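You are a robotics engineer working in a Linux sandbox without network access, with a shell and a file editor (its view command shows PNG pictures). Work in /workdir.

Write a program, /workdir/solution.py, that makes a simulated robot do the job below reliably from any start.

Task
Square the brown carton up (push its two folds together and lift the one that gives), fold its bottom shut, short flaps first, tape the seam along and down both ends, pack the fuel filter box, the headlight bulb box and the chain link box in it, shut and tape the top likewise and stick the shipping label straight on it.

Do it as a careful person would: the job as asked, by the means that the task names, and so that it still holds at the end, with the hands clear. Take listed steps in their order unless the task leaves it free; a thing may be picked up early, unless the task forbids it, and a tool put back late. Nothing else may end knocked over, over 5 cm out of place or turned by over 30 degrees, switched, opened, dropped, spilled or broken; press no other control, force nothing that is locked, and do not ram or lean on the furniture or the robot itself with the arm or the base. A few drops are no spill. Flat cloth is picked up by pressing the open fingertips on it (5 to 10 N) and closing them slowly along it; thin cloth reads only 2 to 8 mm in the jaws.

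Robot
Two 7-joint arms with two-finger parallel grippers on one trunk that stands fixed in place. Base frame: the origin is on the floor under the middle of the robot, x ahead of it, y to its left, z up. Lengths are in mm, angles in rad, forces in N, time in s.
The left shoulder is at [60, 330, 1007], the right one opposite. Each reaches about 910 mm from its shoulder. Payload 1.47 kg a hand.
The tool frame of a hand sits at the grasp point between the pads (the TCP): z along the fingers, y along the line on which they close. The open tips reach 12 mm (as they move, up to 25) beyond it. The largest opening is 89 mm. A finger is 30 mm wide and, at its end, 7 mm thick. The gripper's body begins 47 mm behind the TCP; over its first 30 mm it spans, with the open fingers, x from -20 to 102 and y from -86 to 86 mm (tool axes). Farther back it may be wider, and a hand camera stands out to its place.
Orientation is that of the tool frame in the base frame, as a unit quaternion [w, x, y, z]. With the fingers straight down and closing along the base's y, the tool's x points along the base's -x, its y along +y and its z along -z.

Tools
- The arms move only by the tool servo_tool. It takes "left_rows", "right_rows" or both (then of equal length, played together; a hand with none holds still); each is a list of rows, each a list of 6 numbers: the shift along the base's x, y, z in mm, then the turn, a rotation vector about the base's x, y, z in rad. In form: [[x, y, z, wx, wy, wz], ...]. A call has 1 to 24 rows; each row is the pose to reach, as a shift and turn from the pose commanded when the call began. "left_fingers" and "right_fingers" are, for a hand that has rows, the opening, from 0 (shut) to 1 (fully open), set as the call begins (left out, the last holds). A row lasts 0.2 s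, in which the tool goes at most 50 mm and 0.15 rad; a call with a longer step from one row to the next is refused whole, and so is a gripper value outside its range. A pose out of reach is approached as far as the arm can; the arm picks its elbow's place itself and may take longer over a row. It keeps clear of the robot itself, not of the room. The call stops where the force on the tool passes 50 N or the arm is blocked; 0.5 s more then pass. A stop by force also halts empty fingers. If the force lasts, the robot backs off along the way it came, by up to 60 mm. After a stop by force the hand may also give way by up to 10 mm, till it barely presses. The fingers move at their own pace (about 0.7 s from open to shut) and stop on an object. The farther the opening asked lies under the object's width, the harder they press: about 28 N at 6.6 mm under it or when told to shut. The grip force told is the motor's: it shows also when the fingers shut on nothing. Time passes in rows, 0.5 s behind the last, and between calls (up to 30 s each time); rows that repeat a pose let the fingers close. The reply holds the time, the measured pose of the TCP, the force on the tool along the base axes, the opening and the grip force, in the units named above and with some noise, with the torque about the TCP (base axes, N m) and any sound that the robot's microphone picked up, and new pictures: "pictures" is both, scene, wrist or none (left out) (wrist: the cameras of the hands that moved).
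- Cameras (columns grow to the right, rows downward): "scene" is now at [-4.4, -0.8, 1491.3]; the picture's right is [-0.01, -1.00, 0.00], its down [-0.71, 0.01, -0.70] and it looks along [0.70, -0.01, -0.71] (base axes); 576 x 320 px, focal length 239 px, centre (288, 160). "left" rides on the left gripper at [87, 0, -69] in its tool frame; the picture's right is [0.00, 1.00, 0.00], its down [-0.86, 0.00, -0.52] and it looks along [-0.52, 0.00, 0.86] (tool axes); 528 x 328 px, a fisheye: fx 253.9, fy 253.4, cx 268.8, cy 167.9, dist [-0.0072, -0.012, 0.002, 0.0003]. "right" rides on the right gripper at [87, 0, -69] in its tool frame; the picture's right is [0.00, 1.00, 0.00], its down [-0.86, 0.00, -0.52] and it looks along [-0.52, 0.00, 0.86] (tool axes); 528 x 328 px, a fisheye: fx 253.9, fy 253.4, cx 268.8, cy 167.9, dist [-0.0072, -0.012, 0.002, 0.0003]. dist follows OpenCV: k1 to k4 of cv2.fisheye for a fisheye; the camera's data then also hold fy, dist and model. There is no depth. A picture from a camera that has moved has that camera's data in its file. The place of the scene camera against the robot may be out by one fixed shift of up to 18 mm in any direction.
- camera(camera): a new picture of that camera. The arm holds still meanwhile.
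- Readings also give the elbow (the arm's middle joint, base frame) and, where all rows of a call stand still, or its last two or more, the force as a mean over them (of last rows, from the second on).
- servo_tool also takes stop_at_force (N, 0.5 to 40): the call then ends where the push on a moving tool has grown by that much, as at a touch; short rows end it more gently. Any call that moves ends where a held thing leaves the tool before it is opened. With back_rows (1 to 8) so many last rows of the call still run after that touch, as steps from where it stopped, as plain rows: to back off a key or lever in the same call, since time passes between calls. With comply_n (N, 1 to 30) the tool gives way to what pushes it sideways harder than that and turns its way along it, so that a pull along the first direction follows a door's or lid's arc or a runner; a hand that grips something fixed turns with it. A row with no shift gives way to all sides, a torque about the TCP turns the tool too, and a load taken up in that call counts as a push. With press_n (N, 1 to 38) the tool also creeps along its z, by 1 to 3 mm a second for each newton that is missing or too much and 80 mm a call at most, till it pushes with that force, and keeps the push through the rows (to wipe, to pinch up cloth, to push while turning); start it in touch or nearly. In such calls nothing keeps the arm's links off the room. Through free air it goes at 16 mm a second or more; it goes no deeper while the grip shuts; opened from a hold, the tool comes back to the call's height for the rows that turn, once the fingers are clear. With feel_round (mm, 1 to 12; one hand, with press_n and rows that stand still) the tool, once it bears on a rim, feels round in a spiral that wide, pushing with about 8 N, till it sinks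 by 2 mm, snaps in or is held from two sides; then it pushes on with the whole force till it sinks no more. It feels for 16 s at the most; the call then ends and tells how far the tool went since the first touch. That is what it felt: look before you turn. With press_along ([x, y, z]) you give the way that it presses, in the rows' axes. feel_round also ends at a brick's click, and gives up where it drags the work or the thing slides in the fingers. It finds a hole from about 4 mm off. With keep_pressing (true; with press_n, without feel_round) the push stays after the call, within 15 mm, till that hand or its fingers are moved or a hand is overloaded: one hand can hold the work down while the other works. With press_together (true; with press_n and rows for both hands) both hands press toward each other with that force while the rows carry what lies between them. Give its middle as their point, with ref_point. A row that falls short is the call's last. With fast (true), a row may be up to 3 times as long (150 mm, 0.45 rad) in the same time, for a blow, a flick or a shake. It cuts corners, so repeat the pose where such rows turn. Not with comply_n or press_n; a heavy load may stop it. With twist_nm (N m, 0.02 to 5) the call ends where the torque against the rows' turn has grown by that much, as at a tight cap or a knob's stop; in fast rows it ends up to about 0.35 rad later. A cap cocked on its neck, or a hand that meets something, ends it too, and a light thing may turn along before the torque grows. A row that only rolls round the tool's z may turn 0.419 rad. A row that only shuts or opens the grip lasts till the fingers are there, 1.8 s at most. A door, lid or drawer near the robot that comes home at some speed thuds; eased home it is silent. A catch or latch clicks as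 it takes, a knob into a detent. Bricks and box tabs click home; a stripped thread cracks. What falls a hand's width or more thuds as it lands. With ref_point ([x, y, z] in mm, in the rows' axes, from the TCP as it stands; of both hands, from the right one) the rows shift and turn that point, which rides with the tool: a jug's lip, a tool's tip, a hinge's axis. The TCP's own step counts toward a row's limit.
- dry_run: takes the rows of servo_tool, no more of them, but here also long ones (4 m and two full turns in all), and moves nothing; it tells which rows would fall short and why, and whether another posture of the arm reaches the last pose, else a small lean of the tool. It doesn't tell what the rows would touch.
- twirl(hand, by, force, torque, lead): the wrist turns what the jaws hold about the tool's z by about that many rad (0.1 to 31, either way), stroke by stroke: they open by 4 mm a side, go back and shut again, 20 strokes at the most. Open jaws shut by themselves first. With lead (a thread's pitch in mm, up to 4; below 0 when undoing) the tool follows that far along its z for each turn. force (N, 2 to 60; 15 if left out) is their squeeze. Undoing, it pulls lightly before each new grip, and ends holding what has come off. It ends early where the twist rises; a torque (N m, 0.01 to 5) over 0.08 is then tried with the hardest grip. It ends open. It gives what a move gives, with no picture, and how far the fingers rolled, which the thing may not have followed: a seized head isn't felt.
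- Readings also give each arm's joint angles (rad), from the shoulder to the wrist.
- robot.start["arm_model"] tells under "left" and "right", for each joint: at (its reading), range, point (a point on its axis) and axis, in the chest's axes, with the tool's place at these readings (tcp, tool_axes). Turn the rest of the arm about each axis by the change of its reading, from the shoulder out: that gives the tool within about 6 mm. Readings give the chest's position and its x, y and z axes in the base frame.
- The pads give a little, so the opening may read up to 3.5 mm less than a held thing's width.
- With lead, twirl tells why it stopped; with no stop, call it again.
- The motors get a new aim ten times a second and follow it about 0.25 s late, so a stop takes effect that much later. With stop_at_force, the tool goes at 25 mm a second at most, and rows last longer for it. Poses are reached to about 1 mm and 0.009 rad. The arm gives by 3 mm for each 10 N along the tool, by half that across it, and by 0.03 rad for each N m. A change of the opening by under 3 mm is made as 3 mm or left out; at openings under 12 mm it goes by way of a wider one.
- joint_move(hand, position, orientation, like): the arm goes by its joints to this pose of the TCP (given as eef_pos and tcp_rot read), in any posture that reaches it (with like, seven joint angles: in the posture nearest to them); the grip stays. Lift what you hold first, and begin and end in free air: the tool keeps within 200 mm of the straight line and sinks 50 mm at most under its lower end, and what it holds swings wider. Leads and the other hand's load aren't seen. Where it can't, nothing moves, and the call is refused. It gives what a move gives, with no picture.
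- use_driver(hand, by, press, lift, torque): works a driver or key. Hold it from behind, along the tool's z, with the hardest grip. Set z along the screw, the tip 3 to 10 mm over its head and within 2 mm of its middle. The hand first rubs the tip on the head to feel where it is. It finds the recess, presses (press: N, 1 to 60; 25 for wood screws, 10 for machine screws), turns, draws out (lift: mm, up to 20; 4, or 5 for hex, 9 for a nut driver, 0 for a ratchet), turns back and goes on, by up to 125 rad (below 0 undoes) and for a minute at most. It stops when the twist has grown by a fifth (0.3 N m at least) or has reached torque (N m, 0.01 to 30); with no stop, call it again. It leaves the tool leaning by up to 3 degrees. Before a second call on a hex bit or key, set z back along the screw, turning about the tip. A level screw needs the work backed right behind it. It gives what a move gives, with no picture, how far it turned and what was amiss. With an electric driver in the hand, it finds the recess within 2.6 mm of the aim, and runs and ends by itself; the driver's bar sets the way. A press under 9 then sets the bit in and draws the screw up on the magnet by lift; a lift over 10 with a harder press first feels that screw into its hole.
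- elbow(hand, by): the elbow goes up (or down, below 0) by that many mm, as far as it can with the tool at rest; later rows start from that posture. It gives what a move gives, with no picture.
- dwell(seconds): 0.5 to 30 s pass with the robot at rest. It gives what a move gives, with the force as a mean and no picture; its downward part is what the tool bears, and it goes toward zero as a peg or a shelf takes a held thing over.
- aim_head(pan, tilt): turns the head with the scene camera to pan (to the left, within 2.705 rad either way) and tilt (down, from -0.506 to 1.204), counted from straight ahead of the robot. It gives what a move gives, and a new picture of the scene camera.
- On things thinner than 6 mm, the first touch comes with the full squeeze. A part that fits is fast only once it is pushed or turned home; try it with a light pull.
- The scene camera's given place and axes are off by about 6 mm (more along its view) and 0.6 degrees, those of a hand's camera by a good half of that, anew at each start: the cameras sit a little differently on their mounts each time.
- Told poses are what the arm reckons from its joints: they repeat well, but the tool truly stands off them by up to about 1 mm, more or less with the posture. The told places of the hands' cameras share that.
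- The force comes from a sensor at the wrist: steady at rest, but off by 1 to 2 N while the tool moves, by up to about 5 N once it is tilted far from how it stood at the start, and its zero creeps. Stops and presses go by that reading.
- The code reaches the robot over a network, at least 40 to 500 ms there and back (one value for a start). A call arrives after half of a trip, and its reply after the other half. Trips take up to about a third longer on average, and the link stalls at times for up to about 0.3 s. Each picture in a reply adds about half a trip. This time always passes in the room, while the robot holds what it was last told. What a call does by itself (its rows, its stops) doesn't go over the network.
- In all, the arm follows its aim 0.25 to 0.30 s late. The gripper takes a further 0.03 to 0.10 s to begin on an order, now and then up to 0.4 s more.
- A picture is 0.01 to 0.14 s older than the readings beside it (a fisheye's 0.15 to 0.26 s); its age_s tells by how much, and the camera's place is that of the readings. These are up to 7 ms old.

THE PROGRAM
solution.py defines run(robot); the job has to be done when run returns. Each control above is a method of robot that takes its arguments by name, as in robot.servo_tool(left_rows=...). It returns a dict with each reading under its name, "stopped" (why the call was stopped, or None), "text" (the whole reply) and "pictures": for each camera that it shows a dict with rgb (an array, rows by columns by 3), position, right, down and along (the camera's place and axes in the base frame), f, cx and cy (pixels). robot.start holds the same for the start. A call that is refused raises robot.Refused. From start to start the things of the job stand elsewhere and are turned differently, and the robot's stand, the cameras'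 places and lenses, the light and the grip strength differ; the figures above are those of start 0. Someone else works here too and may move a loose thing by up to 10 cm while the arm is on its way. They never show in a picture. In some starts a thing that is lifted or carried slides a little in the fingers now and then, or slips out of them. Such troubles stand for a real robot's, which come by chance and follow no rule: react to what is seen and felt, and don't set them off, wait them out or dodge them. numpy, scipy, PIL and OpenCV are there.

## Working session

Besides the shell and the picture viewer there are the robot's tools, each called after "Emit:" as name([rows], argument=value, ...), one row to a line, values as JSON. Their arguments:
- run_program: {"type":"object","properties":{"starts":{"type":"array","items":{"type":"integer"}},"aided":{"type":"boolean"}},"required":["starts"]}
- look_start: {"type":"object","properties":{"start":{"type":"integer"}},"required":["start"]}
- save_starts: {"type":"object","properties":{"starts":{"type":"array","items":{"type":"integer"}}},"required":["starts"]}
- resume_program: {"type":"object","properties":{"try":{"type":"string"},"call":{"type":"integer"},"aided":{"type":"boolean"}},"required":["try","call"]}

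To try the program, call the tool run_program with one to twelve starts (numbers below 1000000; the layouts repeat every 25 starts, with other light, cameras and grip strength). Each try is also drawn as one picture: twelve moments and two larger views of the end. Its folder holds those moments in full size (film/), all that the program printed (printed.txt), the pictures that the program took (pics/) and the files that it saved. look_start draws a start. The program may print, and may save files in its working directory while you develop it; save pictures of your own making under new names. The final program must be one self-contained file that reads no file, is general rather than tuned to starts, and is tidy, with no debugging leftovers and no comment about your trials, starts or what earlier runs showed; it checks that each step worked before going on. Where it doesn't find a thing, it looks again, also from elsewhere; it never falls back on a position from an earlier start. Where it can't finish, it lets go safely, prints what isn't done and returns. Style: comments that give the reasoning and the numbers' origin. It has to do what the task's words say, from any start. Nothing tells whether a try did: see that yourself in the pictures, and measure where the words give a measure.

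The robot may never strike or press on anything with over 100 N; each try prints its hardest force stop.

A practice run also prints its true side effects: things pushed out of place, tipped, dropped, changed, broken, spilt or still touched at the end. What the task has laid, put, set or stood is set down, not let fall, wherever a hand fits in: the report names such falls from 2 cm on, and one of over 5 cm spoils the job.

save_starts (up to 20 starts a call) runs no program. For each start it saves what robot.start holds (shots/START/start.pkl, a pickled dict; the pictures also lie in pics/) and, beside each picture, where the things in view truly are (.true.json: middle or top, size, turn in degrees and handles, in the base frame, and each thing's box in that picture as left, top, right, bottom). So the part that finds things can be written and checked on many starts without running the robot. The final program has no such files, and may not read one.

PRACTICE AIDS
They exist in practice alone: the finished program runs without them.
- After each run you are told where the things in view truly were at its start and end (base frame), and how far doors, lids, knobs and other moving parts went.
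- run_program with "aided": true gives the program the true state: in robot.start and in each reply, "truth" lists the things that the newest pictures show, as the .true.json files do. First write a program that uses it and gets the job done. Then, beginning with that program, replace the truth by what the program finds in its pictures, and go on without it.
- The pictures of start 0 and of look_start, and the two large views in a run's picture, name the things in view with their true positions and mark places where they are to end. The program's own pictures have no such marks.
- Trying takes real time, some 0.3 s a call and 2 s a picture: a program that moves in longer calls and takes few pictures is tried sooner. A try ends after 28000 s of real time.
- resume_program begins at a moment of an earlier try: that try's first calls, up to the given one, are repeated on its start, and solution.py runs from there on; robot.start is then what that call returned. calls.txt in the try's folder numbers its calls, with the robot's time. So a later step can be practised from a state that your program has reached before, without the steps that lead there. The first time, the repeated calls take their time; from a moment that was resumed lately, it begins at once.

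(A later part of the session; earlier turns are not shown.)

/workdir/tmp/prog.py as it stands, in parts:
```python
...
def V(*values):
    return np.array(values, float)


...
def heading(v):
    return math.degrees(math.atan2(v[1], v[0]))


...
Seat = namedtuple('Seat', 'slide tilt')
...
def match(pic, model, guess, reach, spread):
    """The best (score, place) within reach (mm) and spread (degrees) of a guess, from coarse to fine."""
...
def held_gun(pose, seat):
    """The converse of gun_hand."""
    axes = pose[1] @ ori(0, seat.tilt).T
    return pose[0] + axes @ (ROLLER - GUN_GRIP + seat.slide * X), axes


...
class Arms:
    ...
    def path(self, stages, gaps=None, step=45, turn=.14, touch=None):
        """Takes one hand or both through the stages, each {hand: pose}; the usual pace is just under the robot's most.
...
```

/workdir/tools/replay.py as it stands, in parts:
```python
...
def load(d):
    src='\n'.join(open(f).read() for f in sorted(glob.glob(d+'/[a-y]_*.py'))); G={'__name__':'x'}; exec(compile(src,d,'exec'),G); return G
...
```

View /workdir/tmp/m.png

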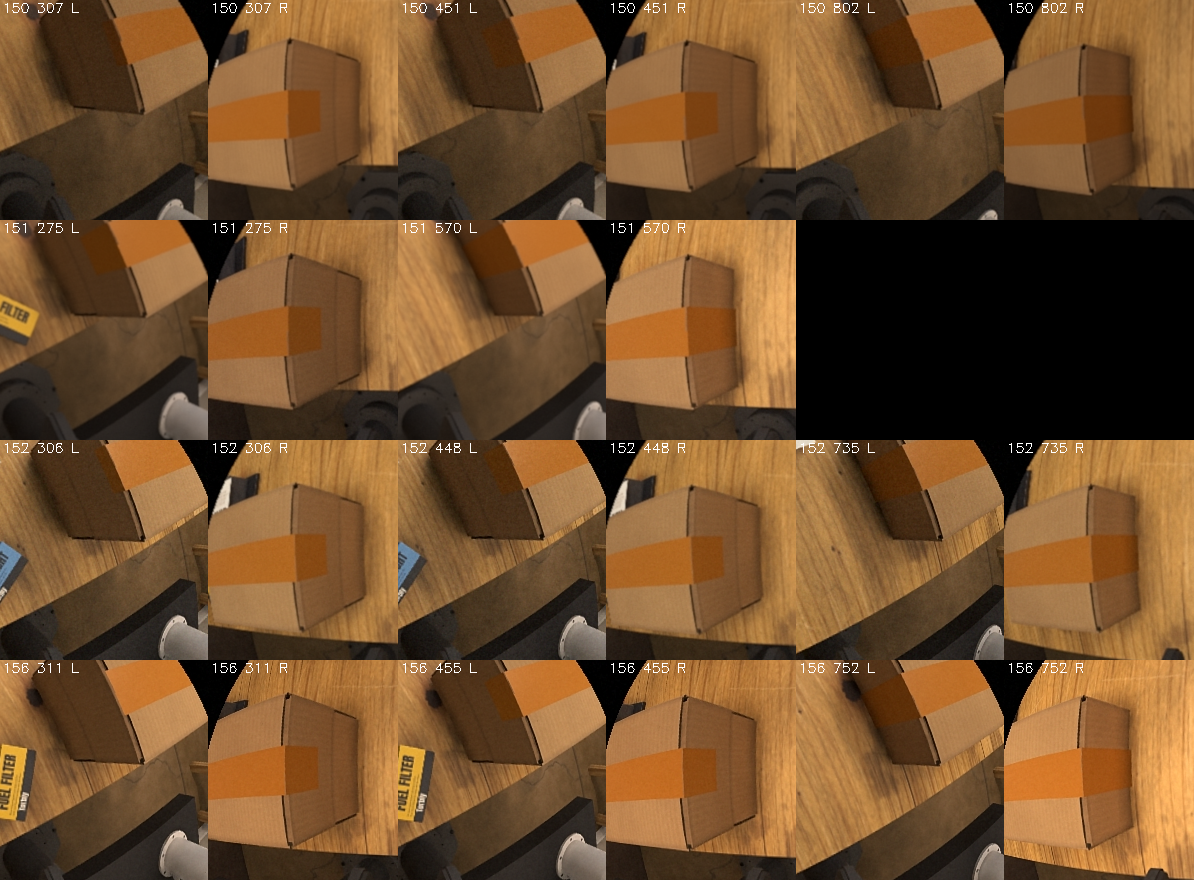

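```bash
cd /workdir; cat prog/z_dev.py; cat tools/build.py; cat tools/rips.py; cat tools/errs.py
```

```text
# ================================================================ DEV HARNESS
import pickle, base64, sys, traceback, time, zlib
np.set_printoptions(precision=1, suppress=True, linewidth=250)
_log = open('log.txt', 'w')
def log(*a): print(*a, file=_log, flush=True)
def _f(v, n=0): return ','.join('%.*f' % (n, x) for x in v)
class Spy:
    def __init__(s, robot, n): s.r = robot; s.start = robot.start; s.Refused = robot.Refused; s.n = n; s.last = dict(robot.start); s.job = None; s.recs = []
    def __getattr__(s, name):
        def f(**kw):
            fr = sys._getframe(1); chain = []
            while fr:
                if fr.f_code.co_name not in ('call', 'path', 'move', 'shift', '<lambda>', 'run', '<module>') and fr.f_code.co_filename == __file__: chain.append('%s:%d' % (fr.f_code.co_name, fr.f_lineno))
                fr = fr.f_back
            chain += ['dev:0'] * 2
            try: rep = getattr(s.r, name)(**kw)
            finally: s.n += 1
            s.last.update(rep); d = s.last
            T = {t['name'].replace('brown carton ', ''): t for t in rep.get('truth') or []}
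            o = ' '.join('%s%.0f' % (''.join(w[0] for w in n.split()), t['now']) for n, t in sorted(T.items()) if abs(t.get('now', 0)) > 1.5 and n not in ('back wall', 'right wall'))
            c = T.get('brown carton')
            if c: o += ' C %s y%.0f t%.0f' % (_f(c['centre']), c['yaw'], c['tilt'])
            if chain[0].startswith(('put_in', 'lower', 'release', 'park', 'take', 'carry')) or chain[1].startswith(('put_in', 'lower', 'release', 'park')): o += ''.join(' %s %s y%.0f t%.0f' % (n[:2], _f(T[n]['centre']), T[n]['yaw'], T[n]['tilt']) for n in BOXES if n in T and norm(V(*T[n]['centre'])[:2] - d['left_eef_pos'][:2]) < 70)
            g = T.get('red tape gun')
            if g and any(x.startswith('tidy_gun') for x in chain): o += ' GUN %s y%.0f t%.0f' % (_f(g['handles'][0]), g['yaw'], g['tilt'])
            hands = [h for h in HANDS if h + '_rows' in kw or kw.get('hand') == h or kw.get('camera') == h]
            txt = ''
            for h in HANDS:
                F = V(*d[h + '_force'])
                if h in hands: txt += ' %s[%s|F %s|g%.0f]' % (h[0].upper(), _f(d[h + '_eef_pos']), _f(F, 1), d[h + '_finger_gap'])
                elif norm(F) > 4: txt += ' %s[F %s]' % (h[0], _f(F))
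                q = V(*d[h + '_joint angles'])
                if h in hands and (abs(q[[0, 2, 4, 6]]).max() > 2.95 or q[5] < -1.55 or q[3] > 2.75): txt += ' !q ' + _f(q, 1)
                if h + '_rows' in kw and not rep['stopped']:
                    e = norm(V(*d[h + '_eef_pos']) - s.job.aim[h][0] - kw[h + '_rows'][-1][:3])
                    if e > 6 + norm(F): txt += ' !short %.0f q %s' % (e, _f(q, 1))
            st = rep.get('stopped')
            if o == getattr(s, 'o', None): o = ''
            else: s.o = o
            dull = chain[0].split(':')[0] in ('wait', 'picture', 'travel', 'unwind') and '!' not in txt and not st and not rep.get('heard') and all(norm(d[h + '_force']) < 6 for h in hands)
            who = [c for c in chain if c.split(':')[0] not in ('wait', 'picture', 'travel', 'look', 'grip', 'rest')][0]
            log('.' if dull else '', s.n, who, chain[0][:4] if chain[0] != who else '', txt, o, 'heard ' + str(rep['heard']) if rep.get('heard') else '', ('touch' if 'as was asked' in st else '!STOP ' + st[:150]) if st else '')
            s.recs.append((s.n, chain, {k: v for k, v in d.items() if k not in ('pictures', 'truth', 'arm_model')}, T))
            if name == 'camera': pickle.dump((rep['pictures'][kw['camera']], T, s.recs[-1][2], dict(s.job.mount)), open('p%03d.pkl' % s.n, 'wb'))
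            s.T = T
            return rep
        return f
_match = match
def match(pic, model, guess, reach, spread):
    score, place = _match(pic, model, guess, reach, spread)
    name = next((n for n, m in MODELS.items() if any(x is model for x in m[0])), None) or next((s.name for s in (TUBE, TOP_OPEN, TOP_SHUT, TOP_TAPED, ON_SIDE) if s.model is model), '?') + ' z%.0f' % (guess.p[2] - TABLE)
    log('.' if reach > 300 else '', '# match', name, '%.2f' % score, _f(place.p[:2], 1), '%.1f' % place.yaw, 'moved', _f((place.p - guess.p)[:2], 1))
    return score, place
_taped = taped
def taped(pic, middle, y, z):
    f = lambda xs: np.median(tones(pic, V([middle.at(x, y, z) for x in xs])) @ V(0, 1, -1))
    print('%.2f' % (f(range(-14, 15, 2)) - f([s * x for s in (-1, 1) for x in range(40, 66, 3)])), file=_log, end=' tape\n' if z == 18 else ' ')
    return _taped(pic, middle, y, z)
_area = colour_area
def colour_area(pic, colour, *a):
    v = _area(pic, colour, *a); print(colour, v, file=_log, end=' area\n' if colour in ('green', 'white') else ' '); return v
_seat = gun_seat
def gun_seat(pic, pose):
    t = time.time(); s = _seat(pic, pose); log('# seat', s, '%.1fs' % (time.time() - t)); return s
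def snap(job, hand, p, R):
    job.travel({hand: (p, R)}, job.over()); job.picture(hand)
def run(robot):
    state = pickle.loads(zlib.decompress(base64.b64decode(DEV['state']))) if DEV.get('state') else None
    spy = Spy(robot, state['n'] if state else 0); job = spy.job = Job(spy)
    def unpack(v):
        if isinstance(v, dict): return {k: unpack(x) for k, x in v.items()}
        if isinstance(v, str) and v.startswith('Stance '): return next(s for s in globals().values() if isinstance(s, Stance) and s.name == v[7:])
        return Place(v[1], v[2]) if isinstance(v, tuple) and len(v) == 3 and isinstance(v[0], str) and v[0] == 'Place' else v
    def pack(v):
        if isinstance(v, dict): return {k: pack(x) for k, x in v.items()}
        if isinstance(v, Seat): return None
        if isinstance(v, Stance): return 'Stance ' + v.name
        return ('Place', v.p, v.yaw) if isinstance(v, Place) else v
    if state: job.__dict__.update(unpack(state['job']))
    try:
        for i, (name, step, *args) in enumerate(job.steps()):
            if i < DEV['first']: continue
            pickle.dump({'n': spy.n, 'job': pack({k: v for k, v in job.__dict__.items() if k not in ('robot', 'readings', 'first_pics')})}, open('state%d.pkl' % i, 'wb'))
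            if i > DEV['last']: log('== END before', i, 'call', spy.n); break
            log('== STEP', i, name, 'call', spy.n, '%.0fs' % spy.last['clock'])
            for attempt in range(DEV['tries']):
                try: step(*args); break
                except (Setback, robot.Refused) as why:
                    log('!! SETBACK', name, why); print('SETBACK', name, str(why)[:100])
                    spy.camera(camera='scene')
                    if DEV['tries'] > 1: job.let_go()
            else: return
        if DEV.get('after'): exec(DEV['after'], globals(), {'job': job, 'spy': spy})
    except Exception:
        log(traceback.format_exc()); print('EXC', traceback.format_exc()[-300:])
    finally:
        if DEV['last'] < 13: spy.camera(camera='scene'); robot.aim_head(pan=2.6, tilt=0)
        pickle.dump(spy.recs, open('recs.pkl', 'wb'))
"""build.py final | build.py FIRST LAST [RUN] [tries=N] [after=CODE]"""
import sys, glob, pickle, base64, zlib
src='\n'.join(open(f).read() for f in sorted(glob.glob('/workdir/prog/[a-y]_*.py')))
open('/workdir/tmp/prog.py','w').write(src)
a=[x for x in sys.argv[1:] if '=' not in x]; kw=dict(x.split('=',1) for x in sys.argv[1:] if '=' in x)
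if not a: sys.exit()
if a[0]!='final':
    dev={'first':int(a[0]),'last':int(a[1]),'tries':int(kw.get('tries',1)),'after':kw.get('after')}
    if len(a)>2:
        d=glob.glob('/workdir/runs/%s*'%a[2])[0]; raw=open(d+'/state%s.pkl'%a[0],'rb').read()
        dev['state']=base64.b64encode(zlib.compress(raw)).decode(); print('resume try',d.split('/')[-1],'call',pickle.loads(raw)['n'])
    src+=open('/workdir/prog/z_dev.py').read().replace('__file__','run.__code__.co_filename')+'\nDEV = %r\n'%dev
open('/workdir/solution.py','w').write(src); compile(src,'s','exec')
import sys,glob,pickle,re
sys.path[:0]=['/workdir/tmp']
from prog import *
for d in sorted(sum([glob.glob('/workdir/runs/%s*'%a) for a in sys.argv[1:]],[])):
    recs=pickle.load(open(d+'/recs.pkl','rb')); seats={}; n=0
    for l in open(d+'/log.txt'):
        m=re.match(r'\.? (\d+) ',l)
        if m: n=int(m.group(1))
        m=re.match(r'# seat Seat\(slide=(-?\d+), tilt=(\d+)',l)
        if m: seats[n]=Seat(int(m.group(1)),int(m.group(2)))
    seat=None; out=[]; 
    for n,c,r,T in recs:
        seat=seats.get(n,seat)
        if c[0].startswith(('roll_to','roll_tape')):
            w,x,y,z=r['right_tcp_rot']; p=held_gun((V(*r['right_eef_pos']),Rotation.from_quat([x,y,z,w]).as_matrix()),seat)[0]
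            if not out: mid=924 if p[2]>880 else 851.5
            h=r['text']; z=p[2]-mid
            out.append(('%.0f%s%s'%(z,'r'*len(re.findall(r'\brip\b',h)),'S' if 'snap' in h else '') if z<45 else ''))
        elif c[1].startswith('return_gun') or c[2:3] and c[2].startswith('return_gun'):
            if out: print(d[-12:],re.sub(' {2,}',' | ',' '.join(out)))
            out=[]
"""roller's estimated y rel. to the true carton: wall A, first stroke point at y=90/102, wall B"""
import sys,glob,pickle,re
sys.path[:0]=['/workdir/tmp']
from prog import *
for d in sorted(sum([glob.glob('/workdir/runs/%s*'%a) for a in sys.argv[1:]],[])):
    recs=pickle.load(open(d+'/recs.pkl','rb')); seats={}; n=0
    for l in open(d+'/log.txt'):
        m=re.match(r'\.? (\d+) ',l)
        if m: n=int(m.group(1))
        m=re.match(r'# seat Seat\(slide=(-?\d+), tilt=(\d+)',l)
        if m: seats[n]=Seat(int(m.group(1)),int(m.group(2)))
    seat=None; out=[]; cy=0
    for n,c,r,T in recs:
        seat=seats.get(n,seat)
        if 'brown carton' in T: cy=T['brown carton']['centre'][1]
        if c[0].startswith('roll_to'):
            w,x,y,z=r['right_tcp_rot']; p=held_gun((V(*r['right_eef_pos']),Rotation.from_quat([x,y,z,w]).as_matrix()),seat)[0]
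            if not out: mid=924 if p[2]>880 else 851.5
            out.append((p[1]-cy,p[2]-mid,r['right_force'][1],r['right_force'][2]+4))
        elif out and any(x.startswith('return_gun') for x in c):
            o=V(*out); e=o[o[:,0]>80]
            print(d[-3:],'A %.0f'%o[6,0],' '.join('%.0f,%.0f(%.0f,%.0f)'%tuple(x) for x in e[:4]),'.. n=%d B %.0f'%(len(e),e[-1,0])); out=[]
```

```bash
cd /workdir; python3 tools/build.py 0 4 tries=1
```

```text
(no output)
```

Emit:
run_program(starts=[150,152,156], aided=true)

```text
start 150: the program ran to its end; ended at 406 s after 256 calls; force stops 0; side effects: none; picture: runs/070_start150/film.png
truly, at the start (base frame, mm): brown carton middle [658.0, -162.0, 802.0], turned -97.0 degrees; fuel filter box middle [599.0, 229.0, 822.0], turned 31.0 degrees; brown carton inside top [616.0, -157.0, 878.0], turned -97.0 degrees; headlight bulb box middle [574.0, 91.0, 820.0], turned 75.0 degrees; chain link box middle [738.0, 246.0, 814.0], turned -139.0 degrees; shipping label middle [673.0, 78.0, 875.0], turned -91.0 degrees; brown carton back bottom flap middle [554.0, -300.0, 811.0], turned to 0.0 degrees (shut 90.0, open 0.0); brown carton front bottom flap middle [572.0, -152.0, 802.0], turned to 0.0 degrees (shut 90.0, open 0.0); brown carton left bottom flap middle [580.0, -122.0, 808.0], turned to 0.0 degrees (shut 90.0, open 0.0); brown carton back wall middle [639.0, -311.0, 811.0], turned to 178.0 degrees (shut 90.0, open 0.0); brown carton left wall middle [662.0, -133.0, 808.0], turned to 2.0 degrees (shut 90.0, open 0.0); brown carton back top flap middle [725.0, -322.0, 811.0], turned to 0.0 degrees (shut 90.0, open 0.0); brown carton left top flap middle [744.0, -143.0, 808.0],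 turned to 0.0 degrees (shut 90.0, open 0.0); brown carton front top flap middle [744.0, -173.0, 802.0], turned to 0.0 degrees (shut 90.0, open 0.0)
truly, at the end (base frame, mm): brown carton middle [466.0, -181.0, 924.0], turned -90.0 degrees; fuel filter box middle [599.0, 229.0, 822.0], turned 31.0 degrees; brown carton inside top [543.0, -181.0, 966.0], turned -90.0 degrees; headlight bulb box middle [574.0, 91.0, 820.0], turned 75.0 degrees; chain link box middle [738.0, 246.0, 814.0], turned -139.0 degrees; shipping label middle [673.0, 78.0, 875.0], turned -91.0 degrees; brown carton right wall middle [543.0, -289.0, 924.0], turned to 89.3 degrees (shut 90.0, open 0.0); brown carton right bottom flap middle [543.0, -251.0, 968.0], turned to 89.8 degrees (shut 90.0, open 0.0); brown carton left wall middle [543.0, -75.0, 924.0], turned to 89.3 degrees (shut 90.0, open 0.0); brown carton left bottom flap middle [542.0, -114.0, 968.0], turned to 89.8 degrees (shut 90.0, open 0.0); brown carton right top flap middle [542.0, -289.0, 842.0], turned to -0.0 degrees (shut 90.0, open 0.0); brown carton front bottom flap middle [504.0, -181.0, 972.0], turned to 90.2 degrees (shut 90.0, open 0.0); brown carton left top flap middle [543.0, -75.0, 842.0], turned to 0.0 degrees (shut 90.0, open 0.0); label stand middle [691.0, 78.0, 837.0], turned -91.0 degrees; brown carton back bottom flap middle [581.0, -183.0, 972.0], turned to 90.0 degrees (shut 90.0, open 0.0); red tape gun middle [663.0, -568.0, 829.0], turned 22.0 degrees
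truly, parts that move: brown carton back bottom flap turns from 90 (shut) to 0 (open) degrees: 0 at the start, 0 to 90.3 on the way, 90 at the end; brown carton front bottom flap turns from 90 (shut) to 0 (open) degrees: 0 at the start, 0 to 90.3 on the way, 90.2 at the end; brown carton left bottom flap turns from 90 (shut) to 0 (open) degrees: 0 at the start, 0 to 90 on the way, 89.8 at the end; brown carton back wall turns from 90 (shut) to 0 (open) degrees: 178 at the start, 45 to 178 on the way, 90.7 at the end; brown carton left wall turns from 90 (shut) to 0 (open) degrees: 2 at the start, 2 to 135 on the way, 89.3 at the end; brown carton back top flap turns from 90 (shut) to 0 (open) degrees: 0 at the start, -0.5 to 3.5 on the way, 1.2 at the end; brown carton left top flap turns from 90 (shut) to 0 (open) degrees: 0 at the start, 0 to 0 on the way, 0 at the end; brown carton front top flap turns from 90 (shut) to 0 (open) degrees: 0 at the start, -0.9 to 2.2 on the way, 0.5 at the end

start 152: the program ran to its end; ended at 491 s after 261 calls; force stops 0; side effects: none; picture: runs/070_start152/film.png
truly, at the start (base frame, mm): brown carton middle [550.0, -185.0, 802.0], turned -90.0 degrees; fuel filter box middle [477.0, 179.0, 822.0], turned -147.0 degrees; brown carton inside top [508.0, -185.0, 878.0], turned -90.0 degrees; headlight bulb box middle [433.0, 63.0, 820.0], turned -59.0 degrees; chain link box middle [627.0, 164.0, 814.0], turned -51.0 degrees; shipping label middle [622.0, 40.0, 875.0], turned -90.0 degrees; brown carton back bottom flap middle [464.0, -335.0, 811.0], turned to 0.0 degrees (shut 90.0, open 0.0); brown carton front bottom flap middle [464.0, -185.0, 802.0], turned to 0.0 degrees (shut 90.0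, open 0.0); brown carton left bottom flap middle [468.0, -155.0, 808.0], turned to 0.0 degrees (shut 90.0, open 0.0); brown carton back wall middle [550.0, -335.0, 811.0], turned to 178.0 degrees (shut 90.0, open 0.0); brown carton left wall middle [550.0, -155.0, 808.0], turned to 2.0 degrees (shut 90.0, open 0.0); label stand middle [640.0, 40.0, 837.0], turned -90.0 degrees; brown carton back top flap middle [636.0, -335.0, 811.0], turned to 0.0 degrees (shut 90.0, open 0.0); brown carton left top flap middle [632.0, -155.0, 808.0], turned to 0.0 degrees (shut 90.0, open 0.0); brown carton front top flap middle [636.0, -185.0, 802.0], turned to 0.0 degrees (shut 90.0, open 0.0)
truly, at the end (base frame, mm): brown carton middle [427.0, -178.0, 924.0], turned -90.0 degrees; fuel filter box middle [477.0, 179.0, 822.0], turned -147.0 degrees; brown carton inside top [504.0, -178.0, 966.0], turned -90.0 degrees; headlight bulb box middle [433.0, 63.0, 820.0], turned -59.0 degrees; chain link box middle [627.0, 164.0, 814.0], turned -51.0 degrees; shipping label middle [622.0, 40.0, 875.0], turned -90.0 degrees; brown carton right wall middle [505.0, -286.0, 924.0], turned to 88.6 degrees (shut 90.0, open 0.0); brown carton right bottom flap middle [505.0, -248.0, 968.0], turned to 89.8 degrees (shut 90.0, open 0.0); brown carton left wall middle [503.0, -73.0, 924.0], turned to 88.6 degrees (shut 90.0, open 0.0); brown carton left bottom flap middle [503.0, -111.0, 968.0], turned to 89.8 degrees (shut 90.0, open 0.0); red tape gun middle [556.0, -578.0, 829.0], turned 10.0 degrees; brown carton right top flap middle [504.0, -286.0, 842.0], turned to -0.0 degrees (shut 90.0, open 0.0); brown carton front bottom flap middle [465.0, -178.0, 972.0], turned to 90.2 degrees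 (shut 90.0, open 0.0); brown carton left top flap middle [503.0, -73.0, 842.0], turned to 0.0 degrees (shut 90.0, open 0.0); brown carton back bottom flap middle [542.0, -181.0, 972.0], turned to 90.0 degrees (shut 90.0, open 0.0); label stand middle [640.0, 40.0, 837.0], turned -90.0 degrees
truly, parts that move: brown carton back bottom flap turns from 90 (shut) to 0 (open) degrees: 0 at the start, 0 to 90.3 on the way, 90 at the end; brown carton front bottom flap turns from 90 (shut) to 0 (open) degrees: 0 at the start, 0 to 90.3 on the way, 90.2 at the end; brown carton left bottom flap turns from 90 (shut) to 0 (open) degrees: 0 at the start, 0 to 90 on the way, 89.8 at the end; brown carton back wall turns from 90 (shut) to 0 (open) degrees: 178 at the start, 45 to 178 on the way, 91.4 at the end; brown carton left wall turns from 90 (shut) to 0 (open) degrees: 2 at the start, 2 to 135 on the way, 88.6 at the end; brown carton back top flap turns from 90 (shut) to 0 (open) degrees: 0 at the start, -0.7 to 3 on the way, 1.5 at the end; brown carton left top flap turns from 90 (shut) to 0 (open) degrees: 0 at the start, 0 to 0 on the way, 0 at the end; brown carton front top flap turns from 90 (shut) to 0 (open) degrees: 0 at the start, -1.1 to 2.2 on the way, -0 at the end
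SETBACK tape the bottom the tape does not run along the seam and down both ends

start 156: the program ran to its end; ended at 474 s after 275 calls; force stops 0; side effects: none; picture: runs/070_start156/film.png
truly, at the start (base frame, mm): brown carton middle [441.0, -175.0, 802.0], turned -86.0 degrees; fuel filter box middle [438.0, 32.0, 822.0], turned -36.0 degrees; brown carton inside top [399.0, -178.0, 878.0], turned -86.0 degrees; headlight bulb box middle [487.0, 199.0, 820.0], turned -63.0 degrees; chain link box middle [584.0, 283.0, 814.0], turned 147.0 degrees; shipping label middle [597.0, 61.0, 875.0], turned -98.0 degrees; brown carton left bottom flap middle [357.0, -150.0, 808.0], turned to 0.0 degrees (shut 90.0, open 0.0); brown carton front bottom flap middle [355.0, -181.0, 802.0], turned to 0.0 degrees (shut 90.0, open 0.0); brown carton left wall middle [439.0, -145.0, 808.0], turned to 2.0 degrees (shut 90.0, open 0.0); brown carton left top flap middle [521.0, -140.0, 808.0], turned to 0.0 degrees (shut 90.0, open 0.0); brown carton back bottom flap middle [364.0, -330.0, 811.0], turned to 0.0 degrees (shut 90.0, open 0.0); brown carton front top flap middle [527.0, -170.0, 802.0], turned to 0.0 degrees (shut 90.0, open 0.0); label stand middle [615.0, 59.0, 837.0], turned -98.0 degrees; brown carton back wall middle [451.0, -325.0, 811.0], turned to 178.0 degrees (shut 90.0, open 0.0); brown carton back top flap middle [537.0, -319.0, 811.0], turned to 0.0 degrees (shut 90.0, open 0.0)
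truly, at the end (base frame, mm): brown carton middle [418.0, -191.0, 924.0], turned -90.0 degrees; fuel filter box middle [438.0, 32.0, 822.0], turned -36.0 degrees; brown carton inside top [495.0, -191.0, 966.0], turned -90.0 degrees; headlight bulb box middle [487.0, 199.0, 820.0], turned -63.0 degrees; chain link box middle [584.0, 283.0, 814.0], turned 147.0 degrees; shipping label middle [597.0, 61.0, 875.0], turned -98.0 degrees; brown carton right wall middle [495.0, -299.0, 924.0], turned to 89.0 degrees (shut 90.0, open 0.0); brown carton right bottom flap middle [496.0, -260.0, 968.0], turned to 89.8 degrees (shut 90.0, open 0.0); brown carton left wall middle [495.0, -85.0, 924.0], turned to 89.0 degrees (shut 90.0, open 0.0); brown carton left bottom flap middle [495.0, -123.0, 968.0], turned to 89.8 degrees (shut 90.0, open 0.0); red tape gun middle [539.0, -517.0, 829.0], turned 12.0 degrees; brown carton right top flap middle [495.0, -299.0, 842.0], turned to -0.0 degrees (shut 90.0, open 0.0); label stand middle [615.0, 59.0, 837.0], turned -98.0 degrees; brown carton front bottom flap middle [457.0, -191.0, 972.0], turned to 90.1 degrees (shut 90.0, open 0.0); brown carton left top flap middle [495.0, -85.0, 842.0], turned to 0.0 degrees (shut 90.0, open 0.0); brown carton back bottom flap middle [534.0, -193.0, 972.0], turned to 89.7 degrees (shut 90.0, open 0.0)
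truly, parts that move: brown carton left bottom flap turns from 90 (shut) to 0 (open) degrees: 0 at the start, 0 to 90 on the way, 89.8 at the end; brown carton front bottom flap turns from 90 (shut) to 0 (open) degrees: 0 at the start, 0 to 90.3 on the way, 90.1 at the end; brown carton left wall turns from 90 (shut) to 0 (open) degrees: 2 at the start, 2 to 135 on the way, 89 at the end; brown carton left top flap turns from 90 (shut) to 0 (open) degrees: 0 at the start, 0 to 0 on the way, 0 at the end; brown carton back bottom flap turns from 90 (shut) to 0 (open) degrees: 0 at the start, 0 to 90.3 on the way, 89.7 at the end; brown carton front top flap turns from 90 (shut) to 0 (open) degrees: 0 at the start, -2 to 4.1 on the way, -0.1 at the end; brown carton back wall turns from 90 (shut) to 0 (open) degrees: 178 at the start, 45 to 178 on the way, 91 at the end; brown carton back top flap turns from 90 (shut) to 0 (open) degrees: 0 at the start, -0.4 to 4.1 on the way, 1.4 at the end
```

```bash
cd /workdir; python3 tools/rips.py 070; python3 tools/errs.py 070; cat > tools/stroke.py <<'EOF'
"""stroke.py RUN [ymin]: each roll_to call: roller (y,z) rel. true carton by the hand, force, pitch, sounds"""
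import sys,glob,pickle,re
sys.path[:0]=['/workdir/tmp']
from prog import *
ymin=float(sys.argv[2]) if len(sys.argv)>2 else 40
for d in sorted(glob.glob('/workdir/runs/%s*'%sys.argv[1])):
    recs=pickle.load(open(d+'/recs.pkl','rb')); seats={}; n=0
    for l in open(d+'/log.txt'):
        m=re.match(r'\.? (\d+) ',l)
        if m: n=int(m.group(1))
        m=re.match(r'# seat Seat\(slide=(-?\d+), tilt=(\d+)',l)
        if m: seats[n]=Seat(int(m.group(1)),int(m.group(2)))
    seat=None; cy=0; mid=None; print(d)
    for n,c,r,T in recs:
        seat=seats.get(n,seat)
        if 'brown carton' in T: cy=T['brown carton']['centre'][1]; mid=T['brown carton']['centre'][2]
        if c[0].startswith(('roll_to','roll_tape')) or (c[1].startswith('carry_gun') and c[2].startswith('weigh') and c[0].startswith('pict')):
            w,x,y,z=r['right_tcp_rot']; p,ax=held_gun((V(*r['right_eef_pos']),Rotation.from_quat([x,y,z,w]).as_matrix()),seat)
            g=T.get('red tape gun')
            if p[1]-cy>ymin or c[0].startswith('pict'): print(n,'%.0f,%.0f'%(p[1]-cy,p[2]-mid),'p%.0f'%heading(-ax[1:,0]),'F %.1f,%.1f,%.1f'%tuple(r['right_force']),'g%.1f'%r['right_finger_gap'],r.get('heard') if 'heard' in r['text'] else '', seat if c[0].startswith('pict') else '')
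EOF
python3 tools/stroke.py 070
```

```text
070_start150 -9 -10 -10 -11 -11 -11 -2 9r 21r 22 33r 43 | 45 44r 44 36 26r 16 8r 7S
070_start152 -11 -12 -12 -12 -13 -14 -4 8r 20r 31r 42 | 
070_start156 -11 -11 -12 -12 -12 -3 9r 21 32r 43 43 | 44 | 37 28r 17 9r 8S
150 A -119 85,60(-0,7) 97,60(-1,7) 99,60(-1,7) 100,60(-1,7) .. n=21 B 116
152 A -119 85,59(-1,6) 96,59(-0,7) 97,59(-1,7) 98,59(-1,8) .. n=30 B 106
156 A -120 85,59(-0,7) 98,60(-1,6) 99,60(-0,6) 100,60(-0,8) .. n=19 B 116
/workdir/runs/070_start150
153 -346,-74 p40 F -0.1,0.0,-3.9 g22.0  Seat(slide=4, tilt=46)
156 -156,-10 p95 F -0.1,0.0,-4.0 g22.0  Seat(slide=3, tilt=46)
196 54,60 p52 F 0.1,-0.8,3.4 g22.0 rip 
197 70,60 p44 F -0.3,-0.8,2.8 g22.0 rip 
198 85,60 p39 F -0.1,-0.2,2.8 g22.0  
199 97,60 p39 F -0.1,-0.8,3.1 g22.0 rip 
200 99,60 p39 F 0.1,-0.8,3.0 g22.0  
201 100,60 p39 F -0.1,-0.9,3.2 g22.0  
202 101,59 p39 F 0.3,-0.7,4.8 g22.0  
203 102,59 p38 F -0.2,0.0,6.3 g22.0  
204 102,58 p38 F 0.0,0.4,8.0 g22.3  
205 102,58 p38 F -0.2,-0.7,5.4 g22.3  
206 103,58 p38 F 0.3,0.9,8.7 g22.3  
207 103,58 p38 F 0.1,-0.1,6.7 g22.3  
208 104,58 p38 F -0.1,0.4,5.9 g22.3  
209 112,53 p40 F -0.4,2.7,2.0 g22.0  
210 113,53 p40 F -0.4,5.6,7.7 g22.0  
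211 114,52 p40 F -0.2,4.6,4.7 g22.0  
212 116,45 p41 F -0.1,2.5,-4.1 g22.0  
213 116,44 p42 F 0.0,4.1,-3.8 g22.0 rip 
214 117,44 p42 F 0.3,4.5,-4.1 g22.0  
215 116,36 p42 F 0.0,4.7,-4.1 g22.0  
216 117,26 p42 F -0.1,5.2,-3.1 g22.0 rip 
217 116,16 p42 F -0.1,4.8,-3.6 g22.0  
218 116,8 p42 F -0.4,4.4,-3.8 g22.0 rip 
219 116,7 p48 F 0.7,5.3,-3.0 g22.3 snap 
/workdir/runs/070_start152
148 -343,-74 p40 F 0.7,0.2,-3.8 g22.1  Seat(slide=3, tilt=45)
151 -152,-10 p95 F 0.5,0.0,-4.4 g22.1  Seat(slide=3, tilt=45)
189 54,59 p52 F 0.8,-0.9,1.5 g22.1  
190 69,59 p44 F 0.6,-0.8,3.3 g22.1 rip 
191 85,59 p39 F 0.3,-0.6,1.8 g22.1 rip 
192 96,59 p39 F 0.5,-0.5,2.6 g22.1 rip 
193 97,59 p39 F 0.5,-0.7,2.9 g22.1  
194 98,59 p39 F 0.9,-0.9,3.5 g22.1  
195 100,59 p38 F 0.4,-0.4,4.3 g22.1  
196 100,59 p38 F 1.0,-0.9,5.4 g22.1  
197 100,58 p38 F 1.3,0.4,7.7 g22.5  
198 101,58 p38 F 1.0,-0.7,5.9 g22.5  
199 101,58 p38 F 1.3,0.2,8.2 g22.5  
200 101,58 p38 F 0.9,-0.1,6.9 g22.5  
201 101,58 p38 F 1.0,-1.0,5.0 g22.5  
202 102,57 p38 F 1.1,1.1,10.3 g22.5  
203 101,58 p38 F 0.9,-0.3,7.2 g22.5  
204 102,58 p38 F 1.0,-1.1,5.3 g22.5  
205 102,56 p37 F 0.9,1.5,11.1 g22.9  
206 102,56 p38 F 0.7,0.3,8.3 g22.9  
207 102,56 p38 F 1.3,-1.1,6.6 g22.9  
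208 103,56 p38 F 0.9,-1.0,4.5 g22.9  
209 102,54 p37 F 1.0,0.8,11.0 g23.5  
210 102,54 p37 F 0.8,-0.9,7.8 g23.5  
211 103,54 p38 F 1.0,-1.0,6.3 g23.5  
212 104,54 p38 F 1.1,-0.8,5.2 g23.5  
213 103,52 p37 F 1.1,1.6,11.6 g24.4  
214 103,51 p37 F 1.0,-0.4,8.4 g24.4  
215 103,51 p38 F 1.1,-1.1,6.5 g24.4  
216 105,52 p38 F 0.8,-1.0,5.0 g24.4  
217 104,51 p37 F 0.8,1.5,11.5 g24.4  
218 104,51 p37 F 1.0,0.2,9.6 g24.4  
219 105,51 p38 F 0.9,-1.2,6.7 g24.4  
220 106,52 p38 F 0.6,-1.1,5.3 g24.4  
221 108,52 p44 F 0.7,-0.5,8.0 g24.4  
222 108,53 p48 F 0.7,-0.3,9.5 g24.4  
223 108,53 p52 F 0.6,-0.3,11.2 g24.4  
/workdir/runs/070_start156
172 -344,-75 p40 F 1.1,0.2,-4.2 g22.0  Seat(slide=3, tilt=46)
175 -154,-9 p94 F 0.0,-0.8,-4.1 g22.0  Seat(slide=2, tilt=46)
217 55,60 p52 F 0.9,-0.6,2.8 g22.0 rip 
218 69,60 p44 F 0.8,-0.4,2.8 g22.0  
219 85,59 p39 F 0.8,-0.4,3.2 g22.0 rip 
220 98,60 p39 F 0.9,-0.6,1.8 g22.0 rip 
221 99,60 p39 F 1.0,-0.4,2.2 g22.0  
222 100,60 p39 F 1.1,-0.2,3.8 g22.0  
223 101,59 p39 F 0.5,-0.8,4.3 g22.0  
224 101,59 p38 F 0.9,-0.5,5.6 g22.0  
225 102,58 p38 F 1.7,0.6,7.6 g22.4  
226 103,58 p38 F 1.2,-0.7,5.4 g22.4  
227 103,58 p38 F 1.6,0.2,7.9 g22.4  
228 103,58 p38 F 1.0,-0.7,5.9 g22.4  
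229 111,55 p39 F 2.3,3.8,0.1 g22.0  
230 112,53 p40 F 0.8,6.3,8.9 g22.0  
231 113,52 p40 F 0.8,4.8,7.2 g22.0  
232 118,44 p41 F 0.6,2.1,-4.8 g22.0  
233 117,46 p42 F 0.9,4.9,-3.5 g22.0 rip 
234 117,37 p42 F 1.0,4.8,-3.4 g22.0  
235 117,28 p42 F 1.0,5.0,-3.6 g22.0 rip 
236 116,17 p42 F 1.0,4.7,-3.9 g22.0  
237 116,9 p42 F 1.0,5.3,-3.3 g22.0 rip 
238 116,8 p48 F 1.4,3.8,-4.6 g22.4 snap 
```

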